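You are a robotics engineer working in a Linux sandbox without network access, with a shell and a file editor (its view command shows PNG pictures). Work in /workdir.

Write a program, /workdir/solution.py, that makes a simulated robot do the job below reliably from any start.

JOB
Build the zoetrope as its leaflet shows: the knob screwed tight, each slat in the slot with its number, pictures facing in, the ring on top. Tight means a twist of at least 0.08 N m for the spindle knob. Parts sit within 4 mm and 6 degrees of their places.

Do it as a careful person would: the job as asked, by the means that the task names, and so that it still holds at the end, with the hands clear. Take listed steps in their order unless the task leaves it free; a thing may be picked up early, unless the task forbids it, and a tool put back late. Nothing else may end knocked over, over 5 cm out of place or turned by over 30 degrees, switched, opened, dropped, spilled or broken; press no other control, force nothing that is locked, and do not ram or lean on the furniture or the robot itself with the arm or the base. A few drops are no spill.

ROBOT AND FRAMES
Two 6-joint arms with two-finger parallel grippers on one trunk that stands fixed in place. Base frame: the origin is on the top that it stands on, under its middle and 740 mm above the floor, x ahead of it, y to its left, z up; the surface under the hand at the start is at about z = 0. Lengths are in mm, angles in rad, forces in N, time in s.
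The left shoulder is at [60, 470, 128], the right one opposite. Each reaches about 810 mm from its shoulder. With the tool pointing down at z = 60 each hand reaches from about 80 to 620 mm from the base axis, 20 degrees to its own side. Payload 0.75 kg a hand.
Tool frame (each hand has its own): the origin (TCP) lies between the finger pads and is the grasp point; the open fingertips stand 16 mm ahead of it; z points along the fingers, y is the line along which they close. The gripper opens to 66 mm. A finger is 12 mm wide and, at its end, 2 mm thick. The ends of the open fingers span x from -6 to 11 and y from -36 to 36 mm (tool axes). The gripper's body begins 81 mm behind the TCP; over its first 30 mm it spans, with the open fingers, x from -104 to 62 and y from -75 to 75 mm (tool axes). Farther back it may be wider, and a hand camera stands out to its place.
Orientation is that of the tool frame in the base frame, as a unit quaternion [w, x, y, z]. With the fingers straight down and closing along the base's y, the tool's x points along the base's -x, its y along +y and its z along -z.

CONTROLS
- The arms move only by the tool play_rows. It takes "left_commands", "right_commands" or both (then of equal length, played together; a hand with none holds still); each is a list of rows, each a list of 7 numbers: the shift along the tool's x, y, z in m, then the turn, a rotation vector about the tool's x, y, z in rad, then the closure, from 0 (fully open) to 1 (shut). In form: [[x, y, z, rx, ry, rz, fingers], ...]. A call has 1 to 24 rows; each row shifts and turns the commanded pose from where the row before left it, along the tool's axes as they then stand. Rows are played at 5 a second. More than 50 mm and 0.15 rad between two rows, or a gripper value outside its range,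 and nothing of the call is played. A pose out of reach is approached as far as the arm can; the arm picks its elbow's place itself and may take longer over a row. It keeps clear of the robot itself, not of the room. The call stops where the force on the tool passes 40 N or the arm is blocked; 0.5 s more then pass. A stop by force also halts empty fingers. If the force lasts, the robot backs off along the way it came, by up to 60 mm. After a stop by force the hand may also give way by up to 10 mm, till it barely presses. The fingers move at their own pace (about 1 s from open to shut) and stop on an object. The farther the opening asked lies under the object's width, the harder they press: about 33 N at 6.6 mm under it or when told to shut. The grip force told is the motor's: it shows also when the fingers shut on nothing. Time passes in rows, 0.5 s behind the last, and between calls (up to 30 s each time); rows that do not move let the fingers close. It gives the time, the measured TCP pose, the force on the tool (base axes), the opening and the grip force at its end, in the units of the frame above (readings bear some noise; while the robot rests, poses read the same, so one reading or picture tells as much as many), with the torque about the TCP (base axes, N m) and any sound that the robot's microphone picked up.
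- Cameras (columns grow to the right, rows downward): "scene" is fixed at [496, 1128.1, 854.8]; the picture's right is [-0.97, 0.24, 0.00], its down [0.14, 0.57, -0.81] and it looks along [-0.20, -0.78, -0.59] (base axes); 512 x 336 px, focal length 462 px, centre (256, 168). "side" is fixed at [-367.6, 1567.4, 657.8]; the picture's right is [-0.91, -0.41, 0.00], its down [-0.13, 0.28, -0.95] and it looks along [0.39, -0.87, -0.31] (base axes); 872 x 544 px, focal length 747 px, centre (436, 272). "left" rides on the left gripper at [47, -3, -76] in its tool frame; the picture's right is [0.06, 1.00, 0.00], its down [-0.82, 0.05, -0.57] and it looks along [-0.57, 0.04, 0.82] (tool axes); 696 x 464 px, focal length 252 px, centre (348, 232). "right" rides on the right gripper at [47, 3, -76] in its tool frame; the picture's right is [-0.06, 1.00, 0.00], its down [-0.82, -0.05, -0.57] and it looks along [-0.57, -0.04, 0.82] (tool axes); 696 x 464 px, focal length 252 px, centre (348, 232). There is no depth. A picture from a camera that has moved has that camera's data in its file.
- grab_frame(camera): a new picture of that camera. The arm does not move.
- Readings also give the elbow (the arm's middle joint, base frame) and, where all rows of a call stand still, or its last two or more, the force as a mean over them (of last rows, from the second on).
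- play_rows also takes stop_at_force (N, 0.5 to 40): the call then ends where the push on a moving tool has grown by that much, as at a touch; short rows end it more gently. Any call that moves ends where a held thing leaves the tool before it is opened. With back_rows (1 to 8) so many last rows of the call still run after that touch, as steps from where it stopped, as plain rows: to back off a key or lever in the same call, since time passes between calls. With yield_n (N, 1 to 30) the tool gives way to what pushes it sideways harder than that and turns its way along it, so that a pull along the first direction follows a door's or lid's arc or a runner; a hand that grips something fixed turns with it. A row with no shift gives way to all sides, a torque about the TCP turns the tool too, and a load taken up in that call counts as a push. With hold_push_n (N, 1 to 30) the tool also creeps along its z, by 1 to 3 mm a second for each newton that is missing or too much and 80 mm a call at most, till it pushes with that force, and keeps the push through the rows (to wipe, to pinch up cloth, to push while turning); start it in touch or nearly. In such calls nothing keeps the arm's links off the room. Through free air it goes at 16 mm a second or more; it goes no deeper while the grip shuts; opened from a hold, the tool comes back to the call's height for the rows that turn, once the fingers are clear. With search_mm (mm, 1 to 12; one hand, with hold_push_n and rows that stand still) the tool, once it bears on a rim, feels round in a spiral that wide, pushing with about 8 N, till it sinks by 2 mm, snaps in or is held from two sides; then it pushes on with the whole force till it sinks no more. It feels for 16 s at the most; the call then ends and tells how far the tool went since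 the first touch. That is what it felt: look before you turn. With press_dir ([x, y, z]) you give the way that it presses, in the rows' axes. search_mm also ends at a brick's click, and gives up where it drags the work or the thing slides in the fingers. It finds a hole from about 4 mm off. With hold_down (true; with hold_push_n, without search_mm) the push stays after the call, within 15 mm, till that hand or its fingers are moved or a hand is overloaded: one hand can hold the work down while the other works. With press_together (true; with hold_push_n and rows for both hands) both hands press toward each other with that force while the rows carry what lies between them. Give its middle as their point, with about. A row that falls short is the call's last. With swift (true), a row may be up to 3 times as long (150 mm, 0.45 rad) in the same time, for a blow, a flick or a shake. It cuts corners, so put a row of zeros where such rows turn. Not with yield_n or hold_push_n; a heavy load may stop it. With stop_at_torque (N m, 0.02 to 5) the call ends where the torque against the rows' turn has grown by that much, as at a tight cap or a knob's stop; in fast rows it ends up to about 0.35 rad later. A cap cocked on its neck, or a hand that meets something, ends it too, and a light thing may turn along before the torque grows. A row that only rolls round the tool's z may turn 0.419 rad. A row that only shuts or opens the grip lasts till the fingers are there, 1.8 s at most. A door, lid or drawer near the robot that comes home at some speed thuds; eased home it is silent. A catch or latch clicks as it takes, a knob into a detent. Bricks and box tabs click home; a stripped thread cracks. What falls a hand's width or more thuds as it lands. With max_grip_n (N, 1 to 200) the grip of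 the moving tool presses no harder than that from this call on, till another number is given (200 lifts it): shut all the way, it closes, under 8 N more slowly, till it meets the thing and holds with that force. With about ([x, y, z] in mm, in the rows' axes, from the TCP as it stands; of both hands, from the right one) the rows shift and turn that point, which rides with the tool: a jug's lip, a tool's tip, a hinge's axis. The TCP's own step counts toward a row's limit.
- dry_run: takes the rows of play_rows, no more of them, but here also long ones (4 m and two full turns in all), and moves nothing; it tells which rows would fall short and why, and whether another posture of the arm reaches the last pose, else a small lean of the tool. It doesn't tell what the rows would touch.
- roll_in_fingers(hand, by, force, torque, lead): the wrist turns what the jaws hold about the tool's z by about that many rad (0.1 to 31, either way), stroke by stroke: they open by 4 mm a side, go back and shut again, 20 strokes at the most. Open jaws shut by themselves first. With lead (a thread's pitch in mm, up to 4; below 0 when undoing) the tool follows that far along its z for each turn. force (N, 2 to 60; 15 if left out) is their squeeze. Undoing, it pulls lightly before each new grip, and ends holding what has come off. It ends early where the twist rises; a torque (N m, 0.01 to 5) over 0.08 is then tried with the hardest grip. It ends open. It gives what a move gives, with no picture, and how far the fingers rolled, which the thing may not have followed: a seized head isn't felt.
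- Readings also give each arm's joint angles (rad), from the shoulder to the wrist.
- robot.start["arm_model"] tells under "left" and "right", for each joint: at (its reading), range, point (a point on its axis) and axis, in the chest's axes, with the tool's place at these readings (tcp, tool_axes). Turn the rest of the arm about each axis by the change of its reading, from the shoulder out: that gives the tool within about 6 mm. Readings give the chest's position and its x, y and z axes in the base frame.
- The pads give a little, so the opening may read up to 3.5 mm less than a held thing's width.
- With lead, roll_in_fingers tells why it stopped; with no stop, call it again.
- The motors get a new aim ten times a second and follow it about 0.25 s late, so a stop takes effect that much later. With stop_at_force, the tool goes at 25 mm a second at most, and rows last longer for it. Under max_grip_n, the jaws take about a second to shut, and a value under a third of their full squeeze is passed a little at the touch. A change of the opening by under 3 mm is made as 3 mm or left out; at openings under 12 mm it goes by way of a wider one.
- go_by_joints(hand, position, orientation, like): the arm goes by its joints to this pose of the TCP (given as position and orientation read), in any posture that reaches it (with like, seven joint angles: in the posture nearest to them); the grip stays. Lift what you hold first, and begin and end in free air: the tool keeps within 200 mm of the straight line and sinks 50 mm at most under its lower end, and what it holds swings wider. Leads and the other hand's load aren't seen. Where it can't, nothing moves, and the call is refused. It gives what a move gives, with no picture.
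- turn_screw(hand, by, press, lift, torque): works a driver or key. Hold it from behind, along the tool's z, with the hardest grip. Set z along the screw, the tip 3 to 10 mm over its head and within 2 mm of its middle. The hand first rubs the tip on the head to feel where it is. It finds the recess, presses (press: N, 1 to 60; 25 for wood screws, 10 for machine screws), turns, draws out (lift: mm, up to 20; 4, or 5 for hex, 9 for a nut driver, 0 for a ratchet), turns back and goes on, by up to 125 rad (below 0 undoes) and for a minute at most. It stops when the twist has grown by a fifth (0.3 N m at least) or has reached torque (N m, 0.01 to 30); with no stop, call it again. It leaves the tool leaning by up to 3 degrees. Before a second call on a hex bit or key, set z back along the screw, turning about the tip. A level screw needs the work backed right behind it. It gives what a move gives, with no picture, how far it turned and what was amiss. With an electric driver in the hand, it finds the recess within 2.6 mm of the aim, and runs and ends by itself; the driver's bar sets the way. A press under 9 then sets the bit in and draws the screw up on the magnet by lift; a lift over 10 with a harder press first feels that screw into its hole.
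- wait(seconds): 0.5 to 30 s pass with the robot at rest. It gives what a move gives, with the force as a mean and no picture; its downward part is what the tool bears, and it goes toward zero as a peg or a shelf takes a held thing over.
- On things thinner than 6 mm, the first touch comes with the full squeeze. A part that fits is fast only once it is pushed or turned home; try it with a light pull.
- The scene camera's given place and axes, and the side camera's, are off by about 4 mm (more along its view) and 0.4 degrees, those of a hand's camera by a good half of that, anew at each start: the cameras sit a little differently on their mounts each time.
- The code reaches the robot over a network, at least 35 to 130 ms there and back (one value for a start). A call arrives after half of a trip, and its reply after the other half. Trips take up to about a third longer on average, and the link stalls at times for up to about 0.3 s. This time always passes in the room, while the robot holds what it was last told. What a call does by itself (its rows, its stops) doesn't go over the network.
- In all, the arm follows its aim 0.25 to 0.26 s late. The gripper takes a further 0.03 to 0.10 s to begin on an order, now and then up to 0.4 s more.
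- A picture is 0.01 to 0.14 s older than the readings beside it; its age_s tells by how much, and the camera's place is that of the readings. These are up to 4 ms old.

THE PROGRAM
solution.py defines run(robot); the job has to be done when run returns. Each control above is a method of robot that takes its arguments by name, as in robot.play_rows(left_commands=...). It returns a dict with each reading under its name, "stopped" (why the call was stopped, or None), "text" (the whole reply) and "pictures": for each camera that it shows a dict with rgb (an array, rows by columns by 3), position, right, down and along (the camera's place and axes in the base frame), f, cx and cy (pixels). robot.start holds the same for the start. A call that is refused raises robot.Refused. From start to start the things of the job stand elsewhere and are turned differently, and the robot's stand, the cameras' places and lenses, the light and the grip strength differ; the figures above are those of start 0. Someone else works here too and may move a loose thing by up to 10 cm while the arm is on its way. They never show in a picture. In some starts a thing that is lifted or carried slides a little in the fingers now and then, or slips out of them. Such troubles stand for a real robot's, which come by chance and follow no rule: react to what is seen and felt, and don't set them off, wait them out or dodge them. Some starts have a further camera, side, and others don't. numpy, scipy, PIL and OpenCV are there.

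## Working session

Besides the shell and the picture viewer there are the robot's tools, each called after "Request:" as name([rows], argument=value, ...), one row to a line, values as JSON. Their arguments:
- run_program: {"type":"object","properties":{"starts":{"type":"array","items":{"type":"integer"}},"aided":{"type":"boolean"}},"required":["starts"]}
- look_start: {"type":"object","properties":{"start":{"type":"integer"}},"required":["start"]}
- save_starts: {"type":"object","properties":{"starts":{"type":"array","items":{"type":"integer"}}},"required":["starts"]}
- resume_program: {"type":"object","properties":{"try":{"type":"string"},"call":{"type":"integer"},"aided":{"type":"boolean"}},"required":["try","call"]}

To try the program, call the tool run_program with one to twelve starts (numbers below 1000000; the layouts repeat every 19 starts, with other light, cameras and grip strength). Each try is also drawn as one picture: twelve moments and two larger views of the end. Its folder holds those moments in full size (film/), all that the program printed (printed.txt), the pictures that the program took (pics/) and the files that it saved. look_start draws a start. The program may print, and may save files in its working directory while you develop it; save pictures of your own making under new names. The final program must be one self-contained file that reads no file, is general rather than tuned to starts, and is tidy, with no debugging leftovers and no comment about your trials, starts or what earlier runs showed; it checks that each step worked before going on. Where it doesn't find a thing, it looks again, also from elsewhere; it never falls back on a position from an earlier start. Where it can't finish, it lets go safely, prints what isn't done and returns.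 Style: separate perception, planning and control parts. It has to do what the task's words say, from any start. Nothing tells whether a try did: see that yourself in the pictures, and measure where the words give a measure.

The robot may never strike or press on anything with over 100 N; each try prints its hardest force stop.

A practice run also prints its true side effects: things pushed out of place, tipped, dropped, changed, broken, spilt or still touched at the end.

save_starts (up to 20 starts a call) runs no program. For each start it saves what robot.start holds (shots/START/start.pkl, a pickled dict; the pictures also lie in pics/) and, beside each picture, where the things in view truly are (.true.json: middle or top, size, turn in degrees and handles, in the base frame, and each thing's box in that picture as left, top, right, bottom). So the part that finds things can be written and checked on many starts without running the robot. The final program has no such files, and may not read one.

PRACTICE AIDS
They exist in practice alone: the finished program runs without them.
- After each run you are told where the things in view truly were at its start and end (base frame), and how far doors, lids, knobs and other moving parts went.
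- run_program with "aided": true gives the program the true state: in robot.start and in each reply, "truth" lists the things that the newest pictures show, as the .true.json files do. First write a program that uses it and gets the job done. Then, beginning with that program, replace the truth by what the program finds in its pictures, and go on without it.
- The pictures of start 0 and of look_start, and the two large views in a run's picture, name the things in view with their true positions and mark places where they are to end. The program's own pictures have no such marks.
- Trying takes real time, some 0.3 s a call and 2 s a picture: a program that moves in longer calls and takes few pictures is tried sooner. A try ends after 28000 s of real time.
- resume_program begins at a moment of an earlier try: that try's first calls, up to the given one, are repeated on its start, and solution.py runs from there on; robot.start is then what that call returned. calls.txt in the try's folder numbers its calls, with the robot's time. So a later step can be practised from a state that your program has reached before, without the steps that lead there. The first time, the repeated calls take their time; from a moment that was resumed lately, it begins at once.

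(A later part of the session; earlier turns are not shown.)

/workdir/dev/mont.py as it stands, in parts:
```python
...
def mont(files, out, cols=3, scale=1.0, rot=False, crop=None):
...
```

```bash
cd /workdir && ls runs/046_start184 runs/046_start184/film && python -c "
from PIL import Image
print(Image.open('runs/046_start184/film.png').size)"; cat runs/046_start184/printed.txt | head
```

```text
runs/046_start184:
calls.txt
film
film.png
pics
printed.txt
solution.py

runs/046_start184/film:
00_0s.png
01_42s.png
02_92s.png
03_133s.png
04_192s.png
05_268s.png
06_330s.png
07_463s.png
08_641s.png
09_803s.png
10_943s.png
11_1081s.png
(1280, 1000)
The zoetrope is built.
```

View /workdir/runs/046_start184/film.png

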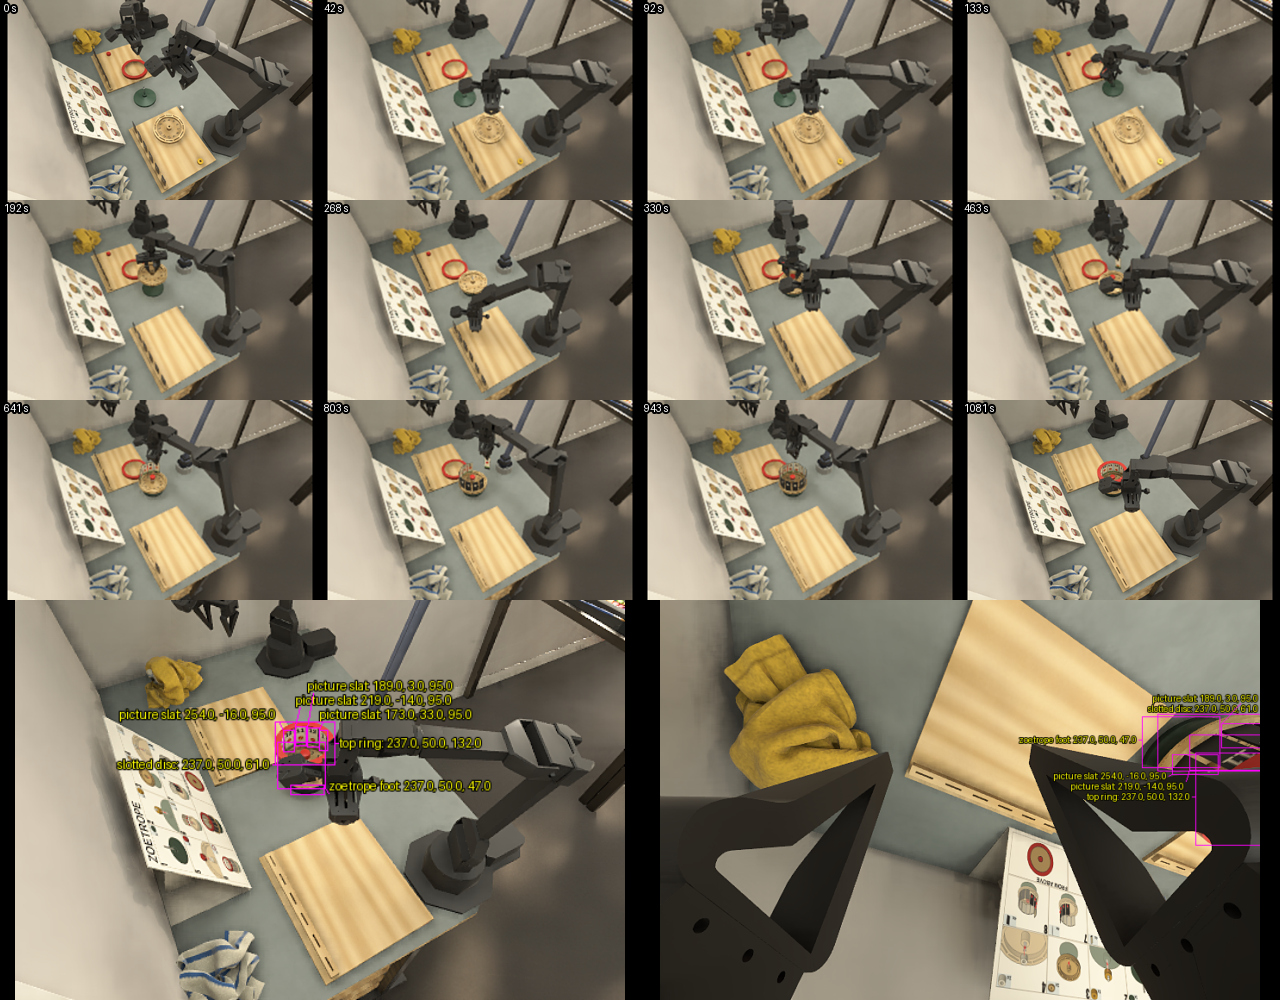

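```bash
cd /workdir && for s in 173 174 175 176 177 178 179 180 181 182 183 184; do ls runs/046_start$s/pics/*.png | tail -3 | tr '\n' ' '; echo; done; cat dev/mont.py
```

```text
runs/046_start173/pics/657_right.png runs/046_start173/pics/665_right.png runs/046_start173/pics/666_right.png 
runs/046_start174/pics/677_right.png runs/046_start174/pics/687_right.png runs/046_start174/pics/688_right.png 
runs/046_start175/pics/717_right.png runs/046_start175/pics/724_right.png runs/046_start175/pics/725_right.png 
runs/046_start176/pics/666_right.png runs/046_start176/pics/679_right.png runs/046_start176/pics/680_right.png 
runs/046_start177/pics/670_right.png runs/046_start177/pics/678_right.png runs/046_start177/pics/679_right.png 
runs/046_start178/pics/741_right.png runs/046_start178/pics/749_right.png runs/046_start178/pics/750_right.png 
runs/046_start179/pics/682_right.png runs/046_start179/pics/695_left.png runs/046_start179/pics/696_left.png 
runs/046_start180/pics/880_right.png runs/046_start180/pics/892_left.png runs/046_start180/pics/893_left.png 
runs/046_start181/pics/676_right.png runs/046_start181/pics/685_right.png runs/046_start181/pics/686_right.png 
runs/046_start182/pics/635_right.png runs/046_start182/pics/644_right.png runs/046_start182/pics/645_right.png 
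runs/046_start183/pics/707_right.png runs/046_start183/pics/719_left.png runs/046_start183/pics/720_left.png 
runs/046_start184/pics/748_left.png runs/046_start184/pics/760_left.png runs/046_start184/pics/761_left.png 
import sys
from PIL import Image, ImageDraw
def mont(files, out, cols=3, scale=1.0, rot=False, crop=None):
    ims=[]
    for f in files:
        im=Image.open(f).convert('RGB') if isinstance(f,str) else Image.fromarray(f)
        if crop: im=im.crop(crop)
        if rot: im=im.rotate(180)
        if scale!=1: im=im.resize((int(im.width*scale),int(im.height*scale)),Image.LANCZOS)
        if isinstance(f,str): ImageDraw.Draw(im).text((3,3),f.split('/')[-1],fill=(0,255,255))
        ims.append(im)
    w=max(i.width for i in ims);h=max(i.height for i in ims)
    M=Image.new('RGB',(w*min(cols,len(ims)),h*((len(ims)+cols-1)//cols)))
    for j,im in enumerate(ims): M.paste(im,((j%cols)*w,(j//cols)*h))
    M.save(out)
if __name__=='__main__':
    import argparse
    a=argparse.ArgumentParser();a.add_argument('files',nargs='+');a.add_argument('-c',type=int,default=3);a.add_argument('-s',type=float,default=1);a.add_argument('-r',action='store_true');a.add_argument('-o',default='/workdir/tmp/m.png');a.add_argument('-k')
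    a=a.parse_args();mont(a.files,a.o,a.c,a.s,a.r,tuple(map(int,a.k.split(','))) if a.k else None)
```

```bash
cd /workdir && cat > dev/ends.sh <<'E'
#!/bin/bash
# usage: dev/ends.sh <run no>: the last picture of each try -> tmp/ends1.png, tmp/ends2.png
cd /workdir
f=(); for d in runs/$1_start*; do f+=($(ls $d/pics/*.png | sort -V | tail -1)); done
python dev/mont.py ${f[@]:0:6} -c 2 -s 1 -o tmp/ends1.png
[ ${#f[@]} -gt 6 ] && python dev/mont.py ${f[@]:6:6} -c 2 -s 1 -o tmp/ends2.png
echo ${f[@]}
E
chmod +x dev/ends.sh; dev/ends.sh 046
```

```text
runs/046_start173/pics/666_right.png runs/046_start174/pics/688_right.png runs/046_start175/pics/725_right.png runs/046_start176/pics/680_right.png runs/046_start177/pics/679_right.png runs/046_start178/pics/750_right.png runs/046_start179/pics/696_left.png runs/046_start180/pics/893_left.png runs/046_start181/pics/686_right.png runs/046_start182/pics/645_right.png runs/046_start183/pics/720_left.png runs/046_start184/pics/761_left.png
```

View /workdir/tmp/ends1.png

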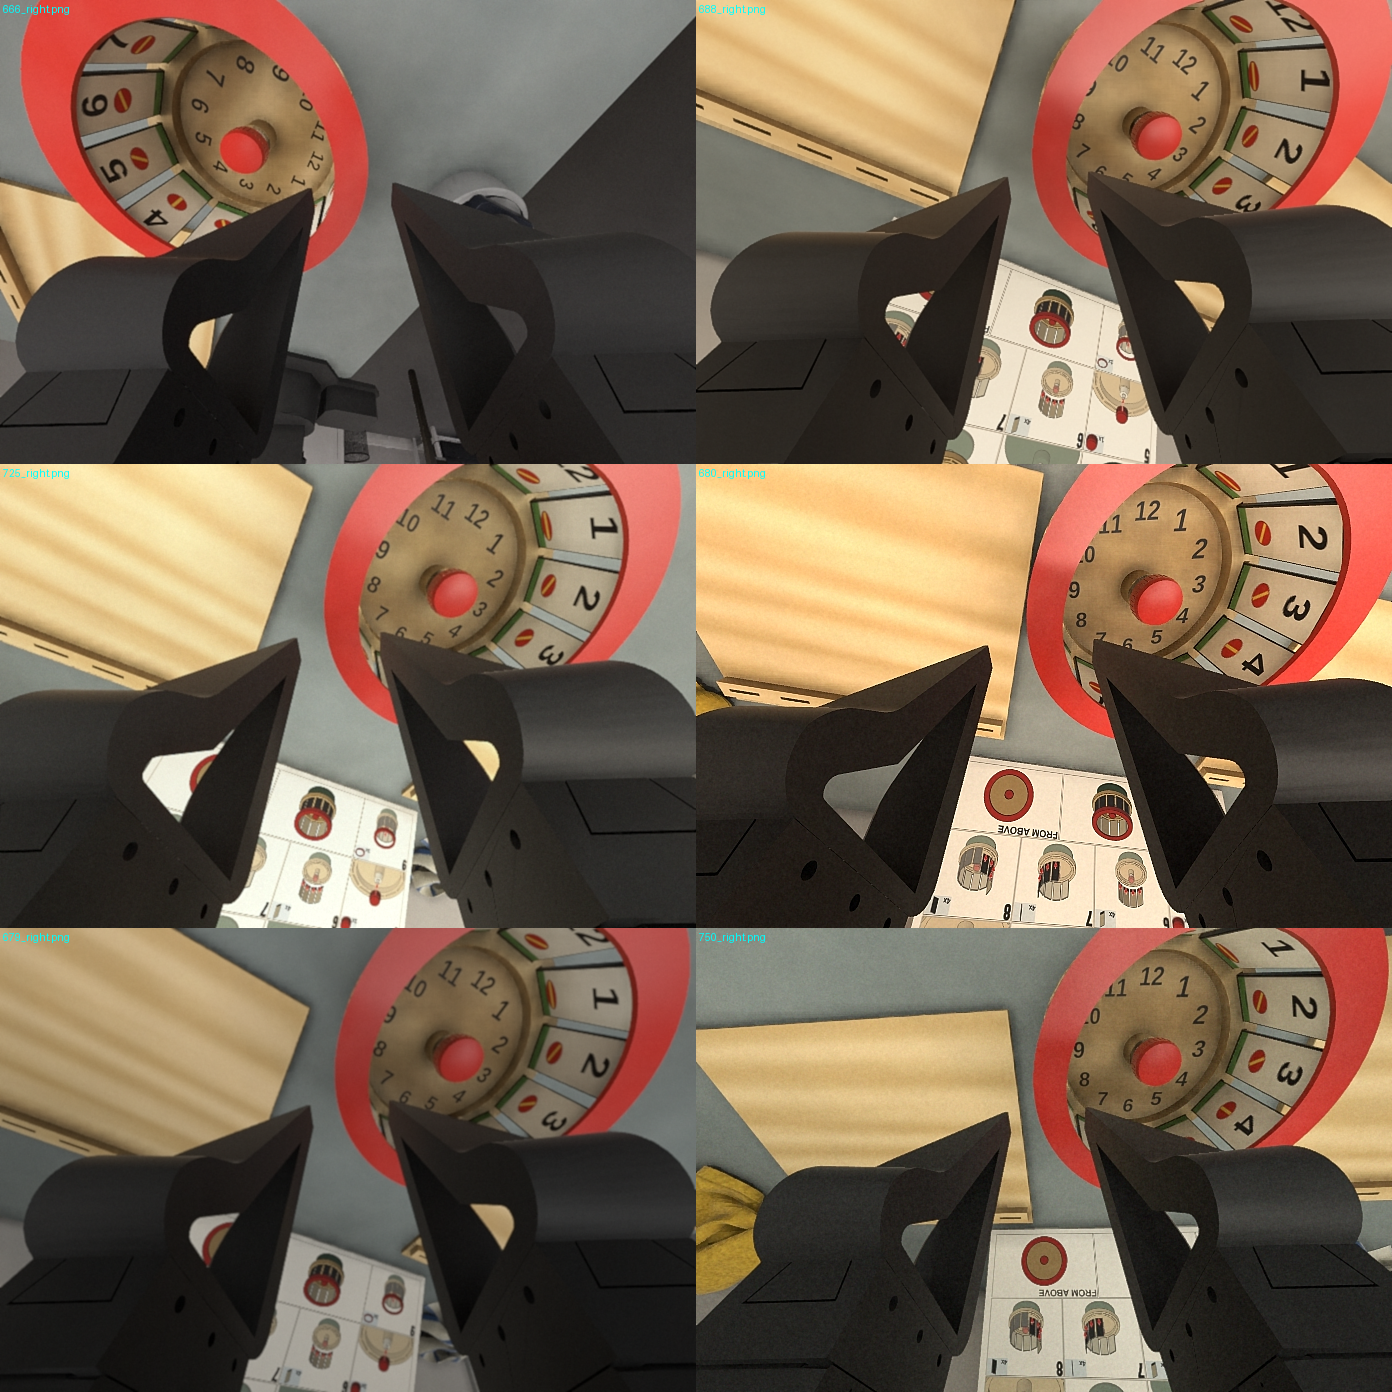

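View /workdir/tmp/ends2.png

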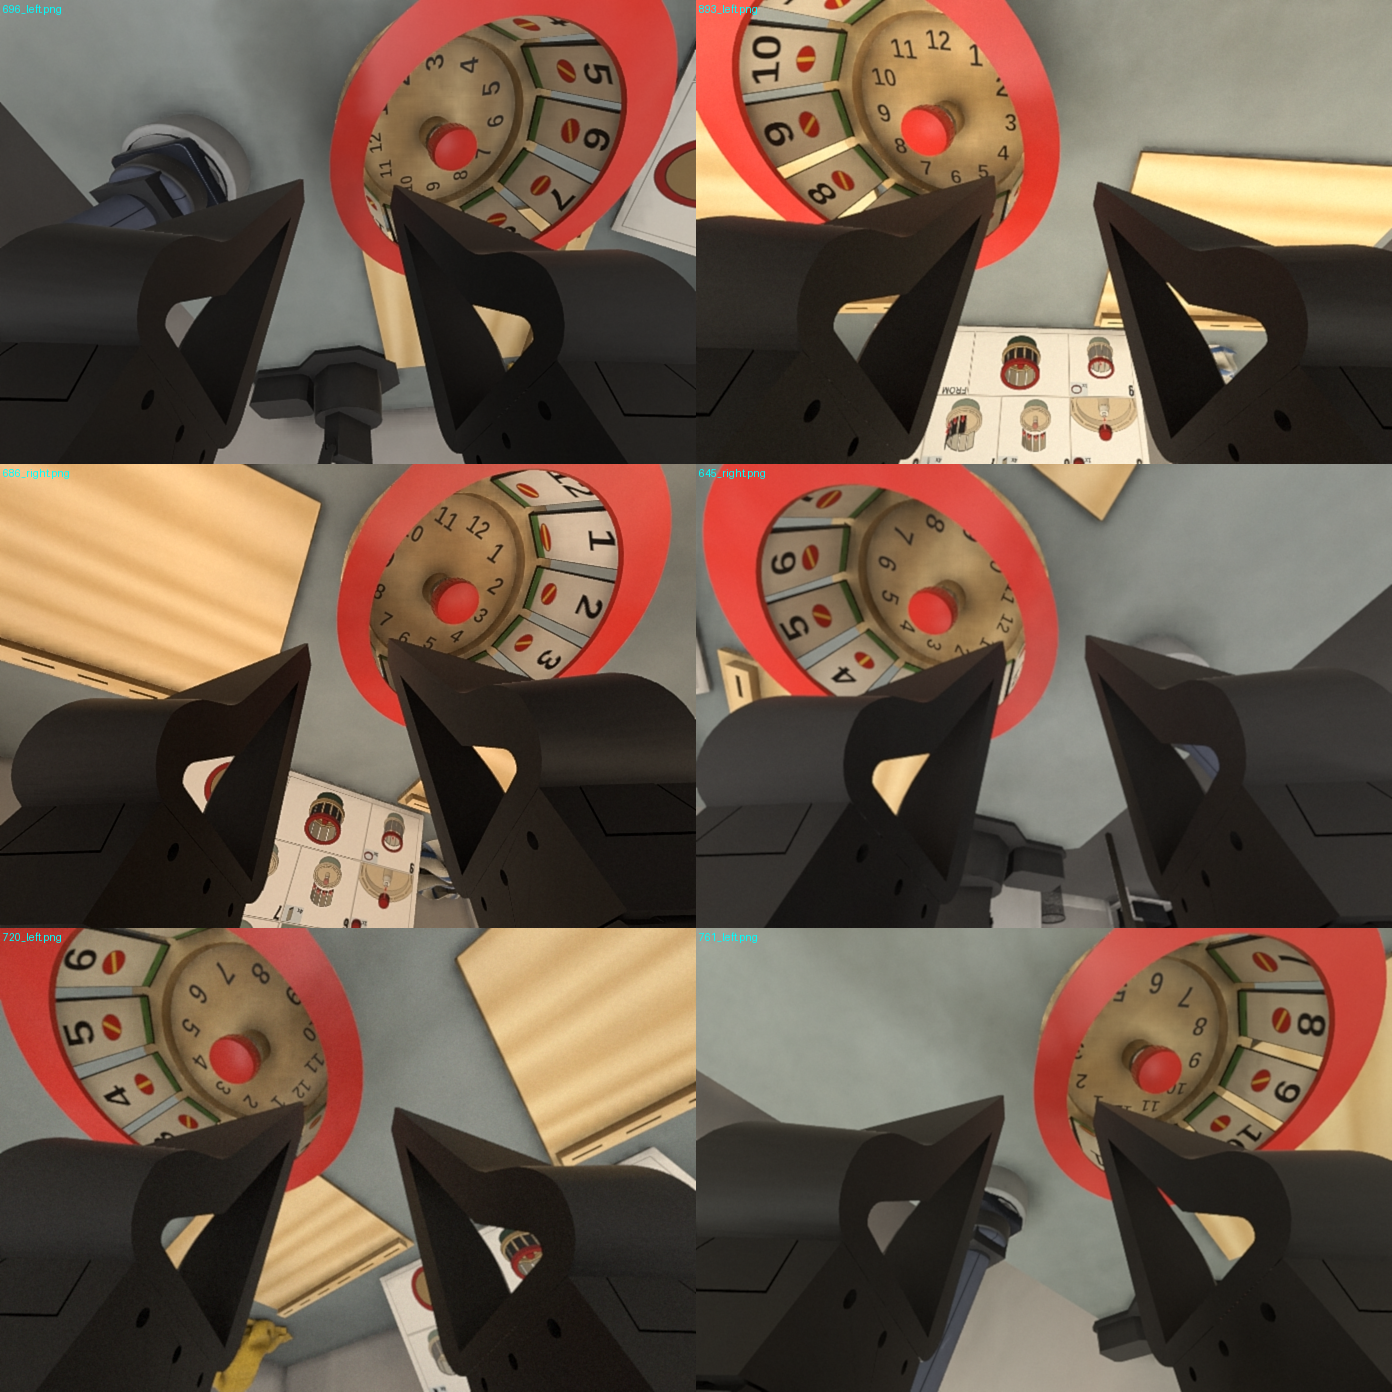

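```bash
cd /workdir && python dev/mont.py $(ls runs/046_start184/pics/*.png | sort -V | tail -14 | head -12) -c 4 -s 0.55 -o tmp/m.png
```

```text
(no output)
```

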